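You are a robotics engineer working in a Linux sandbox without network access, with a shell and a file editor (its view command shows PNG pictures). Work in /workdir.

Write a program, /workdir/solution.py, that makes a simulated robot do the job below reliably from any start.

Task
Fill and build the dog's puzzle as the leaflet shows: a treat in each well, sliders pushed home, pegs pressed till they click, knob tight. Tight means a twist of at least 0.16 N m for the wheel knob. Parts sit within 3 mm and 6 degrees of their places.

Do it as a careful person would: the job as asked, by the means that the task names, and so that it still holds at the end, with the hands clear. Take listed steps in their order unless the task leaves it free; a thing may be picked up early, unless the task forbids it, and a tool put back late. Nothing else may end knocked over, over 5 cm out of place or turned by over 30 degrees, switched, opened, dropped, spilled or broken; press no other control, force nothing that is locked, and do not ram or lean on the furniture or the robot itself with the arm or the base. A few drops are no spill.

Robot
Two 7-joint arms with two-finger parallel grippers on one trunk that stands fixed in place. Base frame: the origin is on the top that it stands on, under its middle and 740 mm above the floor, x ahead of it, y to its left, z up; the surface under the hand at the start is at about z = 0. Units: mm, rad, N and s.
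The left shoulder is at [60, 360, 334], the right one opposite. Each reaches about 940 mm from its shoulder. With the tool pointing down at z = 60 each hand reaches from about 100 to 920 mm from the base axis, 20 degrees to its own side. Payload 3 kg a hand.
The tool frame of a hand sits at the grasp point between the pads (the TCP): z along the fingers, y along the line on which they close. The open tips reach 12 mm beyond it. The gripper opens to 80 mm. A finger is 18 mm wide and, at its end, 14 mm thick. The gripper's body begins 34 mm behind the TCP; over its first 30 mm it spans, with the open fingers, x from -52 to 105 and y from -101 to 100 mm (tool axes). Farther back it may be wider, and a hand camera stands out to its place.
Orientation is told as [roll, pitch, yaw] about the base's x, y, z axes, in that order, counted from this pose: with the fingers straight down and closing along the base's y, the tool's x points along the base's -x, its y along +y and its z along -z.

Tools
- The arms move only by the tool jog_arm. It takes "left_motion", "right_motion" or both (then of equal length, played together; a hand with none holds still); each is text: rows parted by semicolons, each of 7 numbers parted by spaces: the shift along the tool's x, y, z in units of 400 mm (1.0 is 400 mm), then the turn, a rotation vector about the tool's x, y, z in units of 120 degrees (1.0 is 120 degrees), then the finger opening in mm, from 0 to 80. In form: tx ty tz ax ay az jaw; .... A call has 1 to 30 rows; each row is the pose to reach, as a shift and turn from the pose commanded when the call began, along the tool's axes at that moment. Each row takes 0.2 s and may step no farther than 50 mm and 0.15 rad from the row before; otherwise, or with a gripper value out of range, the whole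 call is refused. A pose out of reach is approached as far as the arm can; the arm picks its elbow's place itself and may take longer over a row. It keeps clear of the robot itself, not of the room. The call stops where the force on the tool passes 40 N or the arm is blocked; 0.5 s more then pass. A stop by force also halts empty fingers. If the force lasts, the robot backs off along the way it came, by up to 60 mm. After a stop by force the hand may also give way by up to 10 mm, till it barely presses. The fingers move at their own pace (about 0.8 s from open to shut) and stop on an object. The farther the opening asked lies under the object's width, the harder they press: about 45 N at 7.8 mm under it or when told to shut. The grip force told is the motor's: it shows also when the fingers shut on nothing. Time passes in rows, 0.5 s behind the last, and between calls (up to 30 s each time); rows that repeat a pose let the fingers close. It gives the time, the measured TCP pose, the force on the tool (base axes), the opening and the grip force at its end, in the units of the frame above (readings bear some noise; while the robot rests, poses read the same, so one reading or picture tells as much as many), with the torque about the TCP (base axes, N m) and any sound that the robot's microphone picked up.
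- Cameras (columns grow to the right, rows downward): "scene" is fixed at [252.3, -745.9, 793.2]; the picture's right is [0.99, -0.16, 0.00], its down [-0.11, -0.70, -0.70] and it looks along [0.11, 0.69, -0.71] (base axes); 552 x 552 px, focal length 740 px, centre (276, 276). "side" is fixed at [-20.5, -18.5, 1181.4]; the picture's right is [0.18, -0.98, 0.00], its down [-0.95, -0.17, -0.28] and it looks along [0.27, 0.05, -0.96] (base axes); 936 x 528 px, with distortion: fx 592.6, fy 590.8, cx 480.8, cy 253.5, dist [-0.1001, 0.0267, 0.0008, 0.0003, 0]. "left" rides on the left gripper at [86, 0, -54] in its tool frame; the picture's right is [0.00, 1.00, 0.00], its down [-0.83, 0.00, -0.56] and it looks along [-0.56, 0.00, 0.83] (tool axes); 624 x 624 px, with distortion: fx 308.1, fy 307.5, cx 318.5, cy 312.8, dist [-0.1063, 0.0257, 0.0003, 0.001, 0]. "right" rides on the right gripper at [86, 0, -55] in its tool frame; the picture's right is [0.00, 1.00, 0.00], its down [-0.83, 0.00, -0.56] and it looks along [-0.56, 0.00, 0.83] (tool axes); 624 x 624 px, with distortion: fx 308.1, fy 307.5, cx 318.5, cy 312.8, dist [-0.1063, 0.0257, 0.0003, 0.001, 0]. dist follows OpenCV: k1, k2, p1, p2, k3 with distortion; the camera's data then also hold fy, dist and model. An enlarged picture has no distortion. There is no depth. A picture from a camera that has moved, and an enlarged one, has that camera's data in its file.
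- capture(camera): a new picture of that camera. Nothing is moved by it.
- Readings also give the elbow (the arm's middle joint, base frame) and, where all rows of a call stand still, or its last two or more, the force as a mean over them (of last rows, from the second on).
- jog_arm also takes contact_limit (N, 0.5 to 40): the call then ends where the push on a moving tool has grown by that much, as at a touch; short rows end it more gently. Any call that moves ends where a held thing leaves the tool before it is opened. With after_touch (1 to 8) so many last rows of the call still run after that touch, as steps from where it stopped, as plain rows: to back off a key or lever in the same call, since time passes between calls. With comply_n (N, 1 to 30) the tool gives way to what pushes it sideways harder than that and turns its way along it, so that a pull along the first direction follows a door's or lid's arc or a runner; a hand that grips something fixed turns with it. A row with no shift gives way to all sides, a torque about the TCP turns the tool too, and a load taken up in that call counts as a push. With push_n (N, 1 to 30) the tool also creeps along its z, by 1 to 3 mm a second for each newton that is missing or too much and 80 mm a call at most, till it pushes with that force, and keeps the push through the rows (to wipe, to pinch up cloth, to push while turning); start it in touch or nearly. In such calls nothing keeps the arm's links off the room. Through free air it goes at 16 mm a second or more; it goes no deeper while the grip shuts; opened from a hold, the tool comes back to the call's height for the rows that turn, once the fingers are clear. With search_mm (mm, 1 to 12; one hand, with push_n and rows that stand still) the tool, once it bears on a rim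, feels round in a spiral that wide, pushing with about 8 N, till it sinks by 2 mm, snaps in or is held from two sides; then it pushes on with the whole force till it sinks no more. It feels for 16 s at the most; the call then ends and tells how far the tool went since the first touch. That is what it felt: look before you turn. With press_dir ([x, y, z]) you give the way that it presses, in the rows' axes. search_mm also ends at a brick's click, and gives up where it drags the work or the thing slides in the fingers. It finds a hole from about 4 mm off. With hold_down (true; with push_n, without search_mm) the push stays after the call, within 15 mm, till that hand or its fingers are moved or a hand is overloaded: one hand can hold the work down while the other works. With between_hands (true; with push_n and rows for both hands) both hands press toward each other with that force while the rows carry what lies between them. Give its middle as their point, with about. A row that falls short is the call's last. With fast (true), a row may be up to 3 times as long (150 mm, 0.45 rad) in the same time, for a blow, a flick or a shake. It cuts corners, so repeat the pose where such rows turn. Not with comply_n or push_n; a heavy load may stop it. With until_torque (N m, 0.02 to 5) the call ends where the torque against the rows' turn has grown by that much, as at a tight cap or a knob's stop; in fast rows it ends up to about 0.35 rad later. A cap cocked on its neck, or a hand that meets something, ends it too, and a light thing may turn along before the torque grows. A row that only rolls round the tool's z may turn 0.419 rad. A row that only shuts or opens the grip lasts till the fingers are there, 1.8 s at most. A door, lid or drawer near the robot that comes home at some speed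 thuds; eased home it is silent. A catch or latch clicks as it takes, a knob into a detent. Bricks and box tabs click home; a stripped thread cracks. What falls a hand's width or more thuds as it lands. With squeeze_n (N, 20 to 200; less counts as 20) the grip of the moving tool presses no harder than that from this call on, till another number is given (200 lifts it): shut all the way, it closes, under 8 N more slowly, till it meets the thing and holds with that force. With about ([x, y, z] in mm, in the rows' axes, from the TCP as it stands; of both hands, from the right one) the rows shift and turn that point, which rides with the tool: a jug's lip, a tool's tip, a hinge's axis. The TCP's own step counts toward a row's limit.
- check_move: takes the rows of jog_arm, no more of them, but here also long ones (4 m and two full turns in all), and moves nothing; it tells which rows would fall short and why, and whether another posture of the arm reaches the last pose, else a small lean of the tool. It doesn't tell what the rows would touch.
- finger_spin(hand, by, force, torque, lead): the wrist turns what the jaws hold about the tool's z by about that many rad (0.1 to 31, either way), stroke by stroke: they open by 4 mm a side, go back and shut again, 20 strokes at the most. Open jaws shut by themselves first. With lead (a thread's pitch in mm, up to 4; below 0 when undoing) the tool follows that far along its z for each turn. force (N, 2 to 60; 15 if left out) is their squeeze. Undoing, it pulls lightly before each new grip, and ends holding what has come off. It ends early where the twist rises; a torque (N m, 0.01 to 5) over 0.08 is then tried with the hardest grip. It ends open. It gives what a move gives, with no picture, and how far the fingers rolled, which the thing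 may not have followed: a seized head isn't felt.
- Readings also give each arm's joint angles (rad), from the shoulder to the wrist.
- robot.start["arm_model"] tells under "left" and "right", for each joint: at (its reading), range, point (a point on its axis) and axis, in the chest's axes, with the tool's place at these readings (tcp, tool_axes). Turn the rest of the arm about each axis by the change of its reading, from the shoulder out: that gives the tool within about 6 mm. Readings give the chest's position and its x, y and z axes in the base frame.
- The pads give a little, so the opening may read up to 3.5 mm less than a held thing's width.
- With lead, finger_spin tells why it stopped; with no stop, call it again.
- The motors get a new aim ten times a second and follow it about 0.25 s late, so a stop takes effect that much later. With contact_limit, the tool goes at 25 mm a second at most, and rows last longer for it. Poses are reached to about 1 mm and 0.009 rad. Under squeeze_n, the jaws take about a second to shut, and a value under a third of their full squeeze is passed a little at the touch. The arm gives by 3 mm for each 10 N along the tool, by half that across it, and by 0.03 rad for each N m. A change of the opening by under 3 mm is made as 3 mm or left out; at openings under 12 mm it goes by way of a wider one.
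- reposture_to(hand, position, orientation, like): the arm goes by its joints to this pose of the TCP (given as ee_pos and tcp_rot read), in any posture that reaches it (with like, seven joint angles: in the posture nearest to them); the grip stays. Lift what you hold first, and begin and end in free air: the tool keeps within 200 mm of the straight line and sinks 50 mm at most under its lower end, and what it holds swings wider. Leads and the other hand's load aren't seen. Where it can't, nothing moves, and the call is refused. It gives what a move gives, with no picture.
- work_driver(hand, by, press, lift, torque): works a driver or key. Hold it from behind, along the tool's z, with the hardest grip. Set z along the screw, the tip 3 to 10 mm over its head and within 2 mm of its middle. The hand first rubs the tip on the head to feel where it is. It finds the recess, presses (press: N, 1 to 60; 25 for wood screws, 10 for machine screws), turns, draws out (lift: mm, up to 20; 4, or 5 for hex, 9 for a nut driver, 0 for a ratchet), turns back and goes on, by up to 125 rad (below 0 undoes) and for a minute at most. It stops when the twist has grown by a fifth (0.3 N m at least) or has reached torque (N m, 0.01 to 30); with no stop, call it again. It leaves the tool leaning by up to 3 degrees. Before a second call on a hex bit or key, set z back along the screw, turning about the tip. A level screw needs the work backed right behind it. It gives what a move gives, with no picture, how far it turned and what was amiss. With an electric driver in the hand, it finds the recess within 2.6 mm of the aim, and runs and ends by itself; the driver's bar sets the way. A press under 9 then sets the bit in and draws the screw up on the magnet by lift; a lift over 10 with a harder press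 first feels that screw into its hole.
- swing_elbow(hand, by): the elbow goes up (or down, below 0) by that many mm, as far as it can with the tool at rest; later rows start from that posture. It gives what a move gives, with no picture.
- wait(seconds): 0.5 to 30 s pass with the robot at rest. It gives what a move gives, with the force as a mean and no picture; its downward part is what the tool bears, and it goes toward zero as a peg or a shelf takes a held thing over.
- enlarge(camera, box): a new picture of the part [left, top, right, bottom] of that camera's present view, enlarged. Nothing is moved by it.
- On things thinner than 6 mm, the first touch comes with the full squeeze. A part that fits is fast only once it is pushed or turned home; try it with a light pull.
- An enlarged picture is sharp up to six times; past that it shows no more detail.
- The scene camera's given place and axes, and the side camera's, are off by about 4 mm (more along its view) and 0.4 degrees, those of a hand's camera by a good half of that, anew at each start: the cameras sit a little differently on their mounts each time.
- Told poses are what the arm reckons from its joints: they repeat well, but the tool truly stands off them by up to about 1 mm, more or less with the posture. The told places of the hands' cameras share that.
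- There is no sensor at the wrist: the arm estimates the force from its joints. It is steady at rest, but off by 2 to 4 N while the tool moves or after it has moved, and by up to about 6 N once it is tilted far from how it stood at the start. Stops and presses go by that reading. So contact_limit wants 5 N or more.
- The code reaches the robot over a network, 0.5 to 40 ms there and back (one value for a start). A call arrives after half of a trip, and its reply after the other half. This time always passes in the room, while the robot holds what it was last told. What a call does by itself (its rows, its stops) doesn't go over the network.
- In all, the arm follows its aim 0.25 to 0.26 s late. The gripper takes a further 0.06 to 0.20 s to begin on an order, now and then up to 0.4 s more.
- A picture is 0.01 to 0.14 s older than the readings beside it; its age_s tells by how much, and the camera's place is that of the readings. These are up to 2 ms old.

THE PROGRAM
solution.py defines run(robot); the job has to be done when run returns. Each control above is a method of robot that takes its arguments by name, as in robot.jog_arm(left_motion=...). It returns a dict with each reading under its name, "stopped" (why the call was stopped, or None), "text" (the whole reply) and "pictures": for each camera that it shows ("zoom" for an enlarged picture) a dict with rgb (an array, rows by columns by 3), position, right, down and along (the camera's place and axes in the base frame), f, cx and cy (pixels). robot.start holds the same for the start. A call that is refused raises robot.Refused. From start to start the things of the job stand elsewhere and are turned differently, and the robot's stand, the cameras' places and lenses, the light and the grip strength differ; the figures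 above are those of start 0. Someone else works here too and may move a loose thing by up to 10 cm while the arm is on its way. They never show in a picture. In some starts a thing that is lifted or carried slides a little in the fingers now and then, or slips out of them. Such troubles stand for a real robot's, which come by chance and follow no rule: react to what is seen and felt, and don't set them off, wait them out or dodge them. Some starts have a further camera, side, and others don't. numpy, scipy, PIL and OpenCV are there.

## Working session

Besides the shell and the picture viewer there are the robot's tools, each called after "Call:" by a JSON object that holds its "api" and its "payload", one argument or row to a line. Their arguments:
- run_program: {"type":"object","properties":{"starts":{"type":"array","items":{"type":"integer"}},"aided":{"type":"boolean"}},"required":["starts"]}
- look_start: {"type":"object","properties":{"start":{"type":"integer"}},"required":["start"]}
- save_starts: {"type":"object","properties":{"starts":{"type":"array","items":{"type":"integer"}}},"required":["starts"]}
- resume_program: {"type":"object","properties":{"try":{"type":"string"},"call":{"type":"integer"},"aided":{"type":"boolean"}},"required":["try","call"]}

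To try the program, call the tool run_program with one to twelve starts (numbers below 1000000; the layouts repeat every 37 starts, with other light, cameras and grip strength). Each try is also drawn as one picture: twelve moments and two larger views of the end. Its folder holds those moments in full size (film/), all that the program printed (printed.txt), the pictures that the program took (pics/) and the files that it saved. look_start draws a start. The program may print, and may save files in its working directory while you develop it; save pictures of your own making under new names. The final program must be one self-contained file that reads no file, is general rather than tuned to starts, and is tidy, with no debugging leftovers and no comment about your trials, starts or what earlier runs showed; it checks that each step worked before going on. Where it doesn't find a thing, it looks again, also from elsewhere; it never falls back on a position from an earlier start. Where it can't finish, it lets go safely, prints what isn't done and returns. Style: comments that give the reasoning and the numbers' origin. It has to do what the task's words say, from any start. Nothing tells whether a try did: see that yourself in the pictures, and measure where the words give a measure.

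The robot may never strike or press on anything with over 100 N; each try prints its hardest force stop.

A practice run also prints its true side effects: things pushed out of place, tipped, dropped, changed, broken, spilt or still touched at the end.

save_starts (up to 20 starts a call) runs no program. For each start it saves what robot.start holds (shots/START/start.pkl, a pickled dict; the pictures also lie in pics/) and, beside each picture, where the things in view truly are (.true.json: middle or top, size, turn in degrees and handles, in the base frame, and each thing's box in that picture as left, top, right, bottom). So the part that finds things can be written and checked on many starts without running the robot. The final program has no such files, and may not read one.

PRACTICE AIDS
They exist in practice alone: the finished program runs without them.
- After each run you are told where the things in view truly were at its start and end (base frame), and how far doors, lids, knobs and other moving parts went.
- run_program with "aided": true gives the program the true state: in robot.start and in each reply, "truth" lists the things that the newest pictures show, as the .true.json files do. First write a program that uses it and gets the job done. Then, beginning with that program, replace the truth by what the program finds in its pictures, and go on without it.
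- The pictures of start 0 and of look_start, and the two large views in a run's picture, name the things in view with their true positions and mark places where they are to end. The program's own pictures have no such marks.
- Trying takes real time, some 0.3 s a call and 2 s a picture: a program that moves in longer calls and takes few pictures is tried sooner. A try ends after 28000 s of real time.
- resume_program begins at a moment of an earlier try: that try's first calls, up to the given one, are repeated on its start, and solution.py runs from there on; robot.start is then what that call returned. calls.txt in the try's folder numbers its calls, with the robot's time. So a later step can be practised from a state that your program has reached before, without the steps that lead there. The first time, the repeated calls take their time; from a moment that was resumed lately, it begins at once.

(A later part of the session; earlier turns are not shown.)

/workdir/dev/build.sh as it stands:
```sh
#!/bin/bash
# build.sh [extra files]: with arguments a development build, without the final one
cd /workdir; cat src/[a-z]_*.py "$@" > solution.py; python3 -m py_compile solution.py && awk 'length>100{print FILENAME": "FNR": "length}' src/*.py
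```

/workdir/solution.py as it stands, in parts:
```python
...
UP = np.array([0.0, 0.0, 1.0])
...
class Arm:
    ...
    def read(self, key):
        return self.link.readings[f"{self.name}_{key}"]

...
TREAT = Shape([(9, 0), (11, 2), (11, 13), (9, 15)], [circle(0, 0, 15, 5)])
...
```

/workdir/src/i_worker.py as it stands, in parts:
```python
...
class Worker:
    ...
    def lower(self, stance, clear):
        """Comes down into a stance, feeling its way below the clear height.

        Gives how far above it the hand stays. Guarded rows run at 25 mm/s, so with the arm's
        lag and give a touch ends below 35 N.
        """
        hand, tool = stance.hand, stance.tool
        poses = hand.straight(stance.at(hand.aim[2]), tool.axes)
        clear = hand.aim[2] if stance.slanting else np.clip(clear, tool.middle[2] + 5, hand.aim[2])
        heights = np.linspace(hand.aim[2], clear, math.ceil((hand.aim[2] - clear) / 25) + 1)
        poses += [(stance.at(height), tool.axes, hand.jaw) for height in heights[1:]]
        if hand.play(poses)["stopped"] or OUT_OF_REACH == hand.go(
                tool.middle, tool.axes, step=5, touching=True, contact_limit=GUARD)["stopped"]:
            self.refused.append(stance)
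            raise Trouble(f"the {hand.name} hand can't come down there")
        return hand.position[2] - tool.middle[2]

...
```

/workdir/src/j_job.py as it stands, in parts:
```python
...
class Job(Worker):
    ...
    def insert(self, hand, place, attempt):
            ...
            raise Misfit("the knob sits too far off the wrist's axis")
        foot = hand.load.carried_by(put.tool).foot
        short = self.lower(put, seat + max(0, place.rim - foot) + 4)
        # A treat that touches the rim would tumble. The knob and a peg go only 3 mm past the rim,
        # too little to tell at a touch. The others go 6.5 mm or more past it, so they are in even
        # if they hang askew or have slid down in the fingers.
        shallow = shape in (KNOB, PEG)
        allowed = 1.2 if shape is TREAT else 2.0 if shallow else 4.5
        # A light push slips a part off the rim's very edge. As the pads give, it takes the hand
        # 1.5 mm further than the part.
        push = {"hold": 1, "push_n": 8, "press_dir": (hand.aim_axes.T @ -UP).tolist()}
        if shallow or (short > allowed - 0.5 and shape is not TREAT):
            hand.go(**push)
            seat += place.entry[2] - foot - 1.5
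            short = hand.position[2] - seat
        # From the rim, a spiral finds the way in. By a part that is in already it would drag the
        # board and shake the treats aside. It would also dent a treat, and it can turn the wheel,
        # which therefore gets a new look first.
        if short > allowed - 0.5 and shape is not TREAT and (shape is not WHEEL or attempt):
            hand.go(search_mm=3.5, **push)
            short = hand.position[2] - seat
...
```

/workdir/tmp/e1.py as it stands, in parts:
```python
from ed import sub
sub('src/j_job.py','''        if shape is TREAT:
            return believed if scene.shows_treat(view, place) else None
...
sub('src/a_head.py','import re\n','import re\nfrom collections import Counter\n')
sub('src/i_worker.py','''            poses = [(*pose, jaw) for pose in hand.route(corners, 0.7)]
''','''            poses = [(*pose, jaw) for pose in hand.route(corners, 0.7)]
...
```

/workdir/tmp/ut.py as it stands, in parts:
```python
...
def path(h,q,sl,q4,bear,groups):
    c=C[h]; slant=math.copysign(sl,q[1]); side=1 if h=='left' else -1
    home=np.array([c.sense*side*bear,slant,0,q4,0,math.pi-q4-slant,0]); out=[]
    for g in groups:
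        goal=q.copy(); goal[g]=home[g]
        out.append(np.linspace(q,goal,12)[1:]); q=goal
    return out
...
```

```bash
cd /workdir; f=runs/053_start1026/log.txt; awk '/==== treat 5/,/==== treat 6/' $f | cut -c1-260 | head -40; echo ......; awk '/==== yellow cone attempt 0/{c++} c==1' $f | awk '/==== wheel/{exit} {print}' | cut -c1-290 | grep -v "check " | head -90
```

```text
[ 103.4] ==== treat 5 attempt 0 call 100
[ 103.4]   plan treat [277.1, 409.2, 16.2] yaw 0.0 tilt 0 dir 0 -> (np.float64(4.61), 'left', None) 1.0s
[ 106.9]   approach left [281.0, 410.3, 28.6] yaw 15 lean 42 hover 88.64 cost 0.99 ok q [0.2, 0.1, -0.4, 2.8, 0.1, 1.1, -0.0]
[ 106.9]    locate v50 treat [277.1, 409.2, 16.2] -> [279.0, 402.3, 16.2] yaw 0.0 tilt 0 dir 0 0.84 0.96 [([279.0, 402.0, 16.0], 144.0, 0)] 0.1s
[ 106.9]   plan treat [279.0, 402.3, 16.2] yaw 0.0 tilt 0 dir 0 -> (np.float64(4.46), 'left', None) 0.7s
[ 110.1]   lower left err [0.1, -0.9, 0.1] F [0.3, -1.4, 2.8]
[ 112.4]   grip treat gap 20.0 load [-5.4, 0.0, 11.9] 
[ 116.1]   approach left [442.9, -53.0, 57.3] yaw -45 lean 42 hover 117.34 cost 3.62 ok q [0.8, 0.8, 0.0, 1.4, -0.0, 1.7, 0.0]
[ 116.1]    board [51] [374.3, 68.6] -88.74 score 0.57 moved [-1.4, 2.1] [([376.0, 66.0, 37.0], -89.0, 0)]
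[ 116.1]    load v52 [-5.4, -0.1, 12.0] change [0.1, -0.1, 0.1] [0.0, -0.0, -0.0] score [0.87, 0.87, 0.9] base [440.8, -50.3, 105.6] yaw -60.0 tilt 0 dir -45 [([440.0, -51.0, 104.0], 84.0, 0)]
[ 119.0]   lower left err [0.0, 0.5, -0.1] F [-2.8, -1.6, 1.5]
[ 122.1]    board [53] [374.5, 67.4] -89.03 score 0.57 moved [0.3, -1.2] [([376.0, 66.0, 37.0], -89.0, 0)]
[ 122.1]   inspect v53 treat 5 -> [116.6, 62.1, 16.0] yaw -0.0 tilt 0 dir 0 [([116.5, 61.5, 16.0], 170.0, 0)]
[ 122.1]   OFFS treat 5 [376.0, 66.0] -89.0 [[-0.8, -2.0], [0.2, -1.0], [-0.4, 1.0], [0.1, 0.1], [-2.9, -2.0], None, None, None]
[ 122.1] ==== treat 6 attempt 0 call 115
......
[ 678.1] ==== yellow cone attempt 0 call 448
[ 678.1]   plan yellow cone [302.6, -150.6, 20.5] yaw 0.0 tilt 0 dir 0 -> (np.float64(0.34), 'left', None) 0.1s
[ 680.4]   approach left [302.6, -150.6, 38.0] yaw -90 lean -0 hover 98.0 cost 0.15 ok q [0.6, 0.5, 0.5, 2.1, -0.4, 0.6, -0.2]
[ 680.4]    locate v171 yellow cone [302.6, -150.6, 20.5] -> [303.5, -154.0, 20.5] yaw 0.0 tilt 0 dir 0 0.74 0.95 [([302.0, -154.0, 21.0], -99.0, 0)] 0.3s
[ 680.4]   plan yellow cone [303.5, -154.0, 20.5] yaw 0.0 tilt 0 dir 0 -> (np.float64(0.22), 'left', None) 0.1s
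[ 683.7]   lower left err [-0.1, 0.2, -0.3] F [-0.9, -1.7, 3.2]
[ 685.5]   grip yellow cone gap 21.1 load [-0.1, 0.0, 17.1] 
[ 687.1]   approach left [309.3, 70.3, 61.6] yaw -60 lean -0 hover 121.6 cost 0.19 ok q [0.3, -0.0, 0.5, 2.8, 0.1, 0.4, -0.2]
[ 687.1]    board [172] [372.9, 71.1] -88.8 score 0.73 moved [-0.4, -0.4] [([373.0, 69.0, 37.0], -89.0, 0)]
[ 687.1]    load v173 [1.3, -0.1, 15.8] change [1.4, -0.1, -1.3] [-0.0, 0.0, 0.0] score [0.61, 0.75, 0.77] base [308.8, 71.7, 105.4] yaw 29.8 tilt 0 dir 120 [([309.0, 70.0, 104.0], -69.0, 0)]
[ 687.1]   PUT yellow cone raised 0.0 zero 60.26 lean -0.0
[ 689.9]       call jog_arm left {'contact_limit': 8.0} stopped in row 3 (left hand): the force on the tool passed its limit at 40 N (the readings are from after the stop); the commanded pose is now the measured one at [310.1, 68.6, 61.5] F [-1.0, -0.9, 1.7] q3 0.37
[ 689.9]   lower left err [0.4, -0.2, 1.2] F [-1.0, -0.9, 1.7]
[ 691.7]    board [174] [373.0, 71.4] -88.77 score 0.76 moved [0.1, 0.2] [([373.0, 69.0, 37.0], -89.0, 0)]
[ 691.7]   inspect v174 yellow cone -> [0.8, -63.5, 44.5] yaw -0.0 tilt 0 dir 0 0.74 [0.8, -63.5, 44.5] yaw -0.0 tilt 0 dir 0 [([2.0, -64.1, 45.0], 20.8, 0)]
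[ 691.7]   OFFS yellow cone [373.0, 69.0] -89.0 [[-0.8, -1.0], [0.2, -1.0], [-1.4, 1.1], [0.1, 0.1], [-2.9, 0.0], [0.9, 0.9], [-1.1, 0.0], [-0.1, 0.0]]
[ 691.7] ==== blue cone attempt 0 call 464
[ 691.7]   plan blue cone [491.1, -350.1, 20.5] yaw 0.0 tilt 0 dir 0 -> (np.float64(0.5), 'right', None) 0.1s
[ 696.9]   approach right [491.1, -350.1, 38.0] yaw 60 lean -0 hover 98.0 cost 0.5 ok q [0.0, 0.2, -0.0, 2.6, 0.0, 0.4, -1.0]
[ 696.9]    locate v177 blue cone [491.1, -350.1, 20.5] -> [493.2, -356.0, 20.5] yaw 0.0 tilt 0 dir 0 0.82 0.91 [([492.0, -357.0, 21.0], 122.0, 0)] 0.1s
[ 696.9]   plan blue cone [493.2, -356.0, 20.5] yaw 0.0 tilt 0 dir 0 -> (np.float64(0.0), 'right', None) 0.1s
[ 699.9]   lower right err [0.1, -0.3, -0.6] F [0.1, 0.2, 1.1]
[ 701.9]   grip blue cone gap 20.7 load [-0.0, 0.0, 18.0] 
[ 703.5]       call jog_arm right {'fast': True} heard: thud | stopped in row 4 (right hand): the held thing left the tool; the commanded pose is now the measured one at [435.7, -125.9, 130.4] F [-1.5, 1.9, 0.1] q3 0.28
blue cone: the blue cone slipped out of the fingers
[ 704.3] ==== blue cone attempt 1 call 474
[ 704.3]   search blue cone True
[ 706.5]    board [179] [373.1, 71.3] -88.95 score 0.83 moved [0.1, -0.1] [([373.0, 69.0, 37.0], -89.0, 0)]
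[ 709.4]    locate v182 blue cone [456.0, -279.0, 20.5] -> [456.7, -279.2, 15.5] yaw 0.4 tilt 106 dir -90 0.71 0.87 [([455.0, -283.0, 16.0], 169.0, 107)] 0.2s
[ 709.4]   plan blue cone [456.7, -279.2, 15.5] yaw 0.4 tilt 106 dir -90 -> (np.float64(5.66), 'right', None) 1.1s
[ 713.7]   approach right [456.8, -299.8, 20.8] yaw -90 lean 55 hover 80.81 cost 2.02 ok q [-0.1, 0.3, -0.0, 2.5, 1.2, 1.1, 0.4]
[ 713.7]    locate v184 blue cone [456.7, -279.2, 15.5] -> [456.1, -283.7, 15.5] yaw -0.1 tilt 106 dir -90 0.84 0.87 [([455.0, -283.0, 16.0], 169.0, 107)] 0.1s
[ 713.7]   plan blue cone [456.1, -283.7, 15.5] yaw -0.1 tilt 106 dir -90 -> (np.float64(5.5), 'right', None) 0.8s
[ 718.0]   lower right err [0.2, -0.5, -0.1] F [1.1, -0.1, 1.4]
[ 719.9]   grip blue cone gap 20.4 load [7.9, -0.0, 20.1] 
[ 721.4]       call jog_arm right {'fast': True} stopped in row 5 (right hand): the held thing left the tool; the commanded pose is now the measured one at [386.5, -309.6, 130.6] F [-0.1, 0.5, 1.9] q3 0.06
blue cone: the blue cone slipped out of the fingers
[ 722.2] ==== blue cone attempt 2 call 490
[ 722.2]   search blue cone True
[ 722.2]    locate v186 blue cone [327.0, -147.0, 20.5] -> [327.4, -145.9, 20.5] yaw 0.0 tilt 0 dir 0 0.8 0.9 [([326.0, -147.0, 21.0], -105.0, 0)] 0.3s
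[ 722.2]   plan blue cone [327.4, -145.9, 20.5] yaw 0.0 tilt 0 dir 0 -> (np.float64(0.51), 'left', None) 0.1s
[ 727.9]   approach left [327.4, -145.9, 38.0] yaw -135 lean -0 hover 98.0 cost 0.5 ok q [0.6, 0.5, 0.5, 2.1, -0.4, 0.6, -1.0]
[ 727.9]    locate v188 blue cone [327.4, -145.9, 20.5] -> [325.6, -147.1, 20.5] yaw 0.0 tilt 0 dir 0 0.78 0.8 [([326.0, -147.0, 21.0], -105.0, 0)] 0.2s
[ 727.9]   plan blue cone [325.6, -147.1, 20.5] yaw 0.0 tilt 0 dir 0 -> (np.float64(0.04), 'left', None) 0.1s
[ 731.1]   lower left err [-0.0, -0.4, 0.5] F [-0.8, 0.5, 3.8]
[ 733.4]   grip blue cone gap 20.7 load [0.3, -0.0, 18.0] 
[ 734.8]   approach left [310.0, 15.8, 62.5] yaw -105 lean -0 hover 122.5 cost 0.0 ok q [0.3, 0.1, 0.6, 2.6, -0.1, 0.4, -0.8]
[ 734.8]    board [189] [372.7, 71.1] -88.78 score 0.8 moved [-0.4, -0.1] [([373.0, 69.0, 37.0], -89.0, 0)]
[ 734.8]    load v190 [2.2, -0.4, 20.2] change [1.9, -0.4, 2.2] [0.0, -0.0, 0.0] score [0.79, 0.82, 0.82, 0.82, 0.82, 0.53] base [309.8, 17.5, 102.6] yaw 30.2 tilt 0 dir 30 [([309.0, 16.0, 102.0], -72.0, 0)]
[ 734.8]   PUT blue cone raised 0.0 zero 64.71 lean -0.0
[ 737.4]   lower left err [0.8, 0.6, 1.1] F [-0.7, -1.0, 6.6]
[ 739.6]    board [191] [372.9, 71.3] -88.91 score 0.78 moved [0.3, 0.1] [([373.0, 69.0, 37.0], -89.0, 0)]
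[ 739.6]   inspect v191 blue cone -> [53.9, -64.4, 44.5] yaw -0.0 tilt 0 dir 0 0.79 [53.9, -64.4, 44.5] yaw -0.0 tilt 0 dir 0 [([55.1, -64.0, 45.0], 16.9, 0)]
[ 739.6]   OFFS blue cone [373.0, 69.0] -89.0 [[-0.8, -1.0], [0.2, -1.0], [-1.4, 1.1], [0.1, 0.1], [-2.9, 0.0], [0.9, 0.9], [-1.1, 0.0], [-0.1, 0.0]]
```

```bash
cd /workdir; f=runs/053_start1018/log.txt; awk '/==== treat 3 attempt 0/,/==== treat 4/' $f | cut -c1-260 | head -40; for f in runs/053_*/log.txt runs/050_*/log.txt; do grep -E "inspect v[0-9]+ treat" $f | sed -E 's/.*(treat [0-9]) -> (\[[^]]*\]).*\(\[([^]]*)\].*/\1 \2 [\3]/' ; done | python3 -c "
import sys,re,numpy as np
sys.path.insert(0,'/workdir')
W=[(0,71),(-26.8,24.5),(26.8,24.5),(-118,62),(118,62),(-54,-64),(0,-64),(54,-64)]
R=[]
for l in sys.stdin:
    m=re.match(r'treat (\d) (\[.*?\]) (\[.*?\])',l)
    if not m: continue
    k=int(m[1])-1; a=np.array(eval(m[2]))[:2]-W[k]; b=np.array(eval(m[3]))[:2]-W[k]
    R.append((k,*a,*b))
R=np.array(R); d=R[:,1:3]-R[:,3:5]
print(len(R),d.mean(0),d.std(0))
for r in R:
    if np.hypot(*r[3:5])>1.9 or np.hypot(*r[1:3])>1.9: print(np.round(r,1),round(np.hypot(*r[1:3]),1),round(np.hypot(*r[3:5]),1))
"
```

```text
[  60.8] ==== treat 3 attempt 0 call 67
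[  60.8]   plan treat [456.1, 604.3, 7.5] yaw 0.0 tilt 0 dir 0 -> (np.float64(2.7), 'left', None) 0.1s
[  63.6]   approach left [456.1, 604.3, 17.0] yaw -0 lean -0 hover 77.0 cost 0.16 ok q [-0.8, 0.3, 0.3, 2.5, -0.2, 0.4, -0.4]
[  63.6]    locate v39 treat [456.1, 604.3, 7.5] -> [458.3, 606.6, 7.5] yaw 0.0 tilt 0 dir 0 0.91 0.99 [([458.0, 606.0, 8.0], 60.0, 0)] 0.2s
[  63.6]   plan treat [458.3, 606.6, 7.5] yaw 0.0 tilt 0 dir 0 -> (np.float64(2.55), 'left', None) 0.1s
[  66.5]   lower left err [-0.4, -0.3, -0.2] F [0.6, 0.3, 0.2]
treat 3: the fingers stopped at 1 mm, not on the treat
[  71.8] ==== treat 3 attempt 1 call 76
[  71.8]   search treat False
[  71.8]    locate v41 treat [429.0, 543.0, 7.5] -> [430.6, 540.4, 7.5] yaw 0.0 tilt 0 dir 0 0.9 0.98 [([432.0, 541.0, 8.0], 64.0, 0)] 0.2s
[  71.8]   plan treat [519.0, 457.0, 7.5] yaw 0.0 tilt 0 dir 0 -> (np.float64(2.71), 'left', None) 0.1s
[  74.5]   approach left [520.1, 455.9, 19.6] yaw -45 lean 15 hover 79.6 cost 0.48 ok q [-0.6, 0.4, 0.4, 2.4, -0.6, 0.7, -0.5]
[  74.5]    locate v43 treat [519.0, 457.0, 7.5] -> [516.2, 455.2, 7.5] yaw 0.0 tilt 0 dir 0 0.89 0.99 [([516.0, 455.0, 8.0], 163.0, 0)] 0.1s
[  74.5]   plan treat [516.2, 455.2, 7.5] yaw 0.0 tilt 0 dir 0 -> (np.float64(2.56), 'left', None) 0.1s
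[  77.4]   lower left err [-0.2, 0.3, 0.2] F [0.8, 0.6, -0.9]
[  79.8]   grip treat gap 20.2 load [-2.0, -0.0, 12.1] 
[  81.6]   approach left [407.0, 238.0, 46.3] yaw -90 lean 15 hover 107.7 cost 2.28 ok q [-0.4, 0.0, 0.7, 2.7, -0.5, 0.5, -0.7]
[  81.6]    board [44] [381.3, 265.5] -86.21 score 0.8 moved [0.5, 1.2] [([382.0, 264.0, 37.0], -86.0, 0)]
[  81.6]    load v45 [-2.0, 0.2, 12.1] change [0.0, 0.2, 0.0] [-0.0, -0.0, 0.0] score [0.93, 0.93, 0.94] base [406.5, 239.4, 94.9] yaw -45.4 tilt 0 dir -149 [([406.0, 239.0, 95.0], 118.0, 0)]
[  84.2]   lower left err [-0.6, 0.1, -1.0] F [-0.4, 1.9, 0.5]
[  86.6]    board [46] [381.1, 265.6] -86.24 score 0.82 moved [-0.2, 0.1] [([382.0, 264.0, 37.0], -86.0, 0)]
[  86.6]   inspect v46 treat 3 -> [25.6, 23.4, 16.0] yaw -0.0 tilt 0 dir 0 [([27.2, 23.2, 16.0], 207.2, 0)]
[  86.6]   OFFS treat 3 [382.0, 264.0] -86.0 [[-1.1, -0.8], [1.4, -0.7], [-1.2, -2.2], None, None, None, None, None]
[  86.6] ==== treat 4 attempt 0 call 93
101 [ 0.03663366 -0.1039604 ] [0.68833603 0.51182469]
[ 3.  -1.2 -1.8 -0.5 -0.3] 2.2 0.6
[ 3.  -1.9 -0.2 -1.9  0. ] 1.9 1.9
[2.  0.2 1.  1.8 1.7] 1.0 2.5
[5.  1.3 0.1 2.6 0.2] 1.3 2.6
[ 7.   2.9 -0.2  4.1  0.2] 2.9 4.1
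[ 6.  -0.9  0.3 -2.3 -0.1] 0.9 2.3
[ 6.   0.6 -2.3  1.  -1.7] 2.4 2.0
[ 2.  -1.5 -1.9 -3.  -2.1] 2.4 3.7
[ 6.  -0.9  0.1 -2.1  0.2] 0.9 2.1
[0.  2.6 1.8 2.5 1.3] 3.2 2.8
```

```bash
cd /workdir; for s in 1014 1024 1018; do f=runs/053_start$s/log.txt; echo == $s; awk '/==== yellow cone attempt 0/{c++} c==1' $f | awk '/==== blue/{exit} {print}' | cut -c1-330 | grep -vE "check |plan " | tail -n 9; done; f=runs/053_start1014/log.txt; awk '/==== second peg attempt 1/{c++} c==1' $f | awk '/==== red/{exit} {print}' | cut -c1-400 | grep -vE "check |plan " | tail -n 22
```

```text
== 1014
[ 681.1]   approach right [310.3, -135.9, 64.0] yaw 60 lean 15 hover 123.99 cost 0.35 ok q [0.3, -0.1, 0.4, 2.8, -0.1, 0.7, -0.2]
[ 681.1]    board [154] [373.5, -136.9] -89.69 score 0.9 moved [-0.1, 0.1] [([374.0, -137.0, 37.0], -90.0, 0)]
[ 681.1]    load v155 [-4.2, 0.1, 21.9] change [-0.7, 0.1, 2.7] [-0.0, 0.0, 0.0] score [0.65, 0.81, 0.82, 0.81, 0.49, 0.81] base [309.1, -137.5, 100.4] yaw 15.0 tilt 0 dir 84 [([310.0, -137.0, 100.0], 139.0, 0)]
[ 681.1]   PUT yellow cone raised -0.0 zero 66.74 lean 15.0
[ 683.8]       call jog_arm right {'contact_limit': 8.0} stopped in row 3 (right hand): the force on the tool changed by as much as was asked; the commanded pose now lies on the row's line, as far along as the tool got at [310.6, -135.8, 71.3] F [1.9, -0.3, -0.1] q3 0.41
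[ 683.8]   lower right err [0.2, 0.1, 4.6] F [1.9, -0.3, -0.1]
[ 687.4]    board [156] [373.1, -137.0] -89.67 score 0.87 moved [-0.4, -0.1] [([374.0, -137.0, 37.0], -90.0, 0)]
[ 687.4]   inspect v156 yellow cone -> [-0.1, -63.6, 44.5] yaw 0.0 tilt 0 dir 0 0.81 [-0.1, -63.6, 44.5] yaw 0.0 tilt 0 dir 0 [([-0.4, -63.1, 45.0], 228.7, 0)]
[ 687.4]   OFFS yellow cone [374.0, -137.0] -90.0 [[-1.0, -1.0], [-0.2, -0.5], [0.2, 0.5], [0.0, -1.0], [-1.0, 1.0], [-0.0, 1.0], [-0.0, -1.0], [1.0, 1.0]]
== 1024
[ 654.8]   approach left [239.8, -113.6, 62.1] yaw -15 lean -0 hover 122.1 cost 0.0 ok q [1.0, 0.3, 0.2, 2.4, -0.1, 0.5, 1.0]
[ 654.8]    board [150] [240.4, -49.8] -0.21 score 0.81 moved [0.5, -0.2] [([241.0, -49.0, 37.0], 0.0, 0)]
[ 654.8]    load v151 [1.0, 0.2, 16.8] change [1.0, 0.2, -0.8] [0.0, 0.0, 0.0] score [0.72, 0.83, 0.84] base [238.5, -113.6, 105.1] yaw -15.2 tilt 0 dir -105 [([239.0, -113.0, 104.0], 130.0, 0)]
[ 654.8]   PUT yellow cone raised 0.0 zero 61.29 lean -0.0
[ 657.6]       call jog_arm left {'contact_limit': 8.0} stopped in row 3 (left hand): the force on the tool changed by as much as was asked; the commanded pose now lies on the row's line, as far along as the tool got at [241.2, -113.9, 66.4] F [-1.9, 1.4, -1.4] q3 0.2
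[ 657.6]   lower left err [0.0, 0.4, 5.1] F [-1.9, 1.4, -1.4]
[ 661.0]    board [152] [240.8, -49.9] -0.34 score 0.8 moved [0.4, -0.1] [([241.0, -49.0, 37.0], 0.0, 0)]
[ 661.0]   inspect v152 yellow cone -> [0.3, -63.5, 44.5] yaw 0.0 tilt 0 dir 0 0.75 [0.3, -63.5, 44.5] yaw 0.0 tilt 0 dir 0 [([0.6, -63.1, 45.0], 130.3, 0)]
[ 661.0]   OFFS yellow cone [241.0, -49.0] 0.0 [[0.0, 1.0], [-0.2, 1.5], [-0.8, 0.5], [-2.0, 1.0], [0.0, 0.0], [-1.0, 0.0], [0.0, 0.0], [-1.0, 1.0]]
== 1018
[ 690.3]    board [167] [381.9, 263.3] -86.72 score 0.83 moved [1.1, 0.6] [([382.0, 263.0, 37.0], -87.0, 0)]
[ 690.3]    load v168 [3.9, 0.1, 18.7] change [0.1, 0.1, 0.1] [0.0, -0.0, -0.0] score [0.8, 0.8, 0.81] base [316.2, 258.2, 105.3] yaw 30.1 tilt 0 dir -93 [([317.0, 258.0, 105.0], 7.0, 0)]
[ 690.3]   PUT yellow cone raised 0.0 zero 63.57 lean -15.0
[ 693.0]       call jog_arm right {'contact_limit': 8.0} stopped in row 3 (right hand): the force on the tool changed by as much as was asked; the commanded pose now lies on the row's line, as far along as the tool got at [317.7, 258.7, 67.3] F [-0.9, 0.7, -3.7] q3 0.14
[ 693.0]   lower right err [0.4, -0.0, 3.7] F [-0.9, 0.7, -3.7]
[ 696.5]   approach right [318.0, 259.6, 84.9] yaw 15 lean 17 hover 144.87 cost 0.3 ok q [0.9, 0.7, 0.3, 1.5, 0.0, 1.1, 0.9]
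[ 696.5]    board [169] [382.2, 263.1] -86.67 score 0.82 moved [0.4, -0.2] [([382.0, 263.0, 37.0], -87.0, 0)]
[ 696.5]   inspect v169 yellow cone -> [-0.4, -63.7, 44.5] yaw -0.0 tilt 0 dir 0 0.81 [-0.4, -63.7, 44.5] yaw -0.0 tilt 0 dir 0 [([0.3, -64.4, 45.0], 94.7, 0)]
[ 696.5]   OFFS yellow cone [382.0, 263.0] -87.0 [[-1.3, -0.8], [1.0, -1.1], [-1.6, -1.8], [-0.0, -1.7], [-0.5, 0.9], [0.5, -1.3], [0.6, -1.1], [0.7, 0.0]]
[ 628.3]       call reposture_to right {'position': [514.2929406138176, -87.27411587264871, 454.46847616085057], 'orientation': [0.1435559618720078, -0.1470156727981291, 0.40488410392923624]}  at [514.2, -86.8, 454.6] F [-0.2, -1.1, -2.0] q3 2.34
[ 629.4]       call reposture_to right {'position': [556.6204890738575, -58.42564024917719, 565.7971037958937], 'orientation': [0.28799243517556605, -0.3636695248546713, 0.2958200037521517]}  at [556.5, -58.2, 565.7] F [0.6, -2.9, -1.3] q3 2.27
[ 630.7]       call reposture_to right {'position': [604.8830512364277, -106.88245994785856, 507.21760961392096], 'orientation': [0.3079400874180352, -0.2525556059823635, 0.1945525284920839]}  at [604.8, -107.1, 507.3] F [1.8, -1.3, -0.3] q3 1.85
[ 632.1]       call reposture_to right {'position': [641.7349013199945, -154.59613459547376, 435.5720039567196], 'orientation': [0.28017357041918894, -0.13750855773627868, 0.10678022943320449]}  at [641.6, -154.5, 435.6] F [1.6, -0.1, 0.2] q3 1.43
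[ 633.5]       call reposture_to right {'position': [664.9981356301707, -207.3465198831704, 374.90754476788584], 'orientation': [0.22008739851400283, -0.055151666990238324, 0.015418833926528944]}  at [664.7, -207.5, 374.5] F [1.1, -0.7, -0.8] q3 0.99
[ 634.8]       call reposture_to right {'position': [678.1000161235127, -266.9595901841027, 331.2822025490342], 'orientation': [0.13134558139903568, -0.004615245393323475, -0.08214736654496961]}  at [678.2, -266.8, 330.7] F [1.7, -0.2, -0.8] q3 0.62
[ 636.1]       call reposture_to right {'position': [683.7880155234066, -329.28320071478856, 306.13771876133444], 'orientation': [0.02615486960223634, 0.012602028568833967, -0.18515289649621675]}  at [683.7, -329.9, 306.7] F [2.5, 1.2, -0.9] q3 0.23
[ 637.2]       call reposture_to right {'position': [683.3583455977254, -364.45230144752816, 300.980600145814], 'orientation': [-0.03116246965909461, 0.011203366704858997, -0.2357539439918788]}  at [683.3, -364.6, 300.8] F [0.5, 1.4, -2.0] q3 0.0
[ 638.2]       call reposture_to right {'position': [683.1738842311066, -365.6021852982924, 300.02161027585885], 'orientation': [-0.02574610648644294, 0.021538946882583954, 0.011570950018226701]}  at [683.7, -365.9, 300.5] F [2.7, 0.6, 0.7] q3 0.03
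[ 638.2]   untwisted [-0.0, 0.3, 0.0, 1.8, -0.0, 1.1, -0.0]
[ 641.6]       call swing_elbow left {'by': 37.636506553832305}  at [320.3, 687.7, 352.5] F [-0.9, -0.5, 0.8] q3 -0.37
[ 644.9]   approach left [365.7, -254.9, 71.0] yaw -0 lean -0 hover 131.0 cost 0.0 ok q [0.8, 0.7, 0.3, 1.6, -0.3, 0.9, 1.3]
[ 644.9]    board [143] [373.9, -136.9] -89.54 score 0.78 moved [0.8, -0.0] [([374.0, -137.0, 37.0], -90.0, 0)]
[ 647.4]   lower left err [-0.4, 0.0, 0.3] F [-4.3, 2.9, -1.5]
[ 649.1]       call jog_arm left {}  at [366.4, -255.2, 68.4] F [-4.8, 6.7, 9.2] q3 0.31
[ 650.0]       call jog_arm left {}  at [366.4, -255.2, 68.4] F [-6.7, 7.4, 13.0] q3 0.31
[ 650.9]       call jog_arm left {}  at [366.4, -255.2, 68.3] F [-6.3, 7.2, 17.2] q3 0.31
[ 651.8]       call jog_arm left {}  at [366.3, -255.2, 68.2] F [-5.7, 7.1, 20.9] q3 0.3
[ 653.1]       call jog_arm left {} heard: snap | stopped in row 2 (left hand): the force on the tool passed its limit at 40 N (the readings are from after the stop); the commanded pose is now the measured one at [365.8, -253.3, 63.6] F [-2.5, 1.0, 0.5] q3 0.3
[ 654.0]    board [144] [373.7, -136.7] -89.59 score 0.79 moved [-0.2, 0.3] [([374.0, -137.0, 37.0], -90.0, 0)]
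[ 654.0]   inspect v144 second peg -> [117.9, -7.3, 35.0] yaw 0.0 tilt 0 dir 0 0.75 [117.9, -7.3, 35.0] yaw 0.0 tilt 0 dir 0 []
[ 654.0]   OFFS second peg [374.0, -137.0] -90.0 [[-1.0, -1.0], [-0.2, -0.5], [0.2, 0.5], [0.0, -1.0], [-1.0, 1.0], [-0.0, 1.0], [-0.0, -1.0], [1.0, 1.0]]
```

```bash
cd /workdir; python3 - <<'E'
p='src/j_job.py'; s=open(p).read()
old='''        # A light push slips a part off the rim's very edge. As the pads give, it takes the hand
        # 1.5 mm further than the part.
        push = {"hold": 1, "push_n": 8, "press_dir": (hand.aim_axes.T @ -UP).tolist()}
        if shallow or (short > allowed - 0.5 and shape is not TREAT):
'''
new='''        # A light push takes a part down that has only grazed the rim. As the pads give, it takes
        # the hand 1.5 mm further than the part.
        push = {"hold": 1, "push_n": 8, "press_dir": (hand.aim_axes.T @ -UP).tolist()}
        if shallow or (short > 1.5 and shape is not TREAT):
'''
assert old in s; open(p,'w').write(s.replace(old,new))
p='src/i_worker.py'; s=open(p).read()
old="lag and give a touch ends below 35 N."
assert old in s; open(p,'w').write(s.replace(old,"lag and give even a hard touch ends at about 40 N."))
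E
dev/build.sh; cp solution.py tmp/solution_clean_1340.py; diff tmp/solution_clean_1200.py solution.py; grep -nE "truth|pickle|open\(|_log|import " solution.py
```

```text
1924c1924
<         lag and give a touch ends below 35 N.
---
>         lag and give even a hard touch ends at about 40 N.
2263c2263,2270
<         self.lower(put, seat + max(0, place.rim - foot) + 4)
---
>         short = self.lower(put, seat + max(0, place.rim - foot) + 4)
>         # A treat that touches the rim would tumble. The knob and a peg go only 3 mm past the rim,
>         # too little to tell at a touch. The others go 6.5 mm or more past it, so they are in even
>         # if they hang askew or have slid down in the fingers.
>         shallow = shape in (KNOB, PEG)
>         allowed = 1.2 if shape is TREAT else 2.0 if shallow else 4.5
>         # A light push takes a part down that has only grazed the rim. As the pads give, it takes
>         # the hand 1.5 mm further than the part.
2265,2267c2272
<         # The knob and a peg go only 3 mm past the rim, too little to tell at a touch. A light
<         # push takes the hand 1.5 mm past their entry, as the pads give, unless they are on the rim.
<         if shape in (KNOB, PEG):
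---
>         if shallow or (short > 1.5 and shape is not TREAT):
2270,2273c2275
<         short = hand.position[2] - seat
<         # A treat that touches the rim would tumble. A slider may hang a few degrees askew, yet
<         # be well down between its 6.5 mm rails.
<         allowed = 1.2 if shape is TREAT else 3.2 if shape is SLIDER else 2.0
---
>             short = hand.position[2] - seat
6:import contextlib
7:import math
8:import re
9:from collections import Counter
10:from dataclasses import dataclass, replace
12:import cv2
13:import numpy as np
14:from scipy import ndimage
15:from scipy.spatial.transform import Rotation
```

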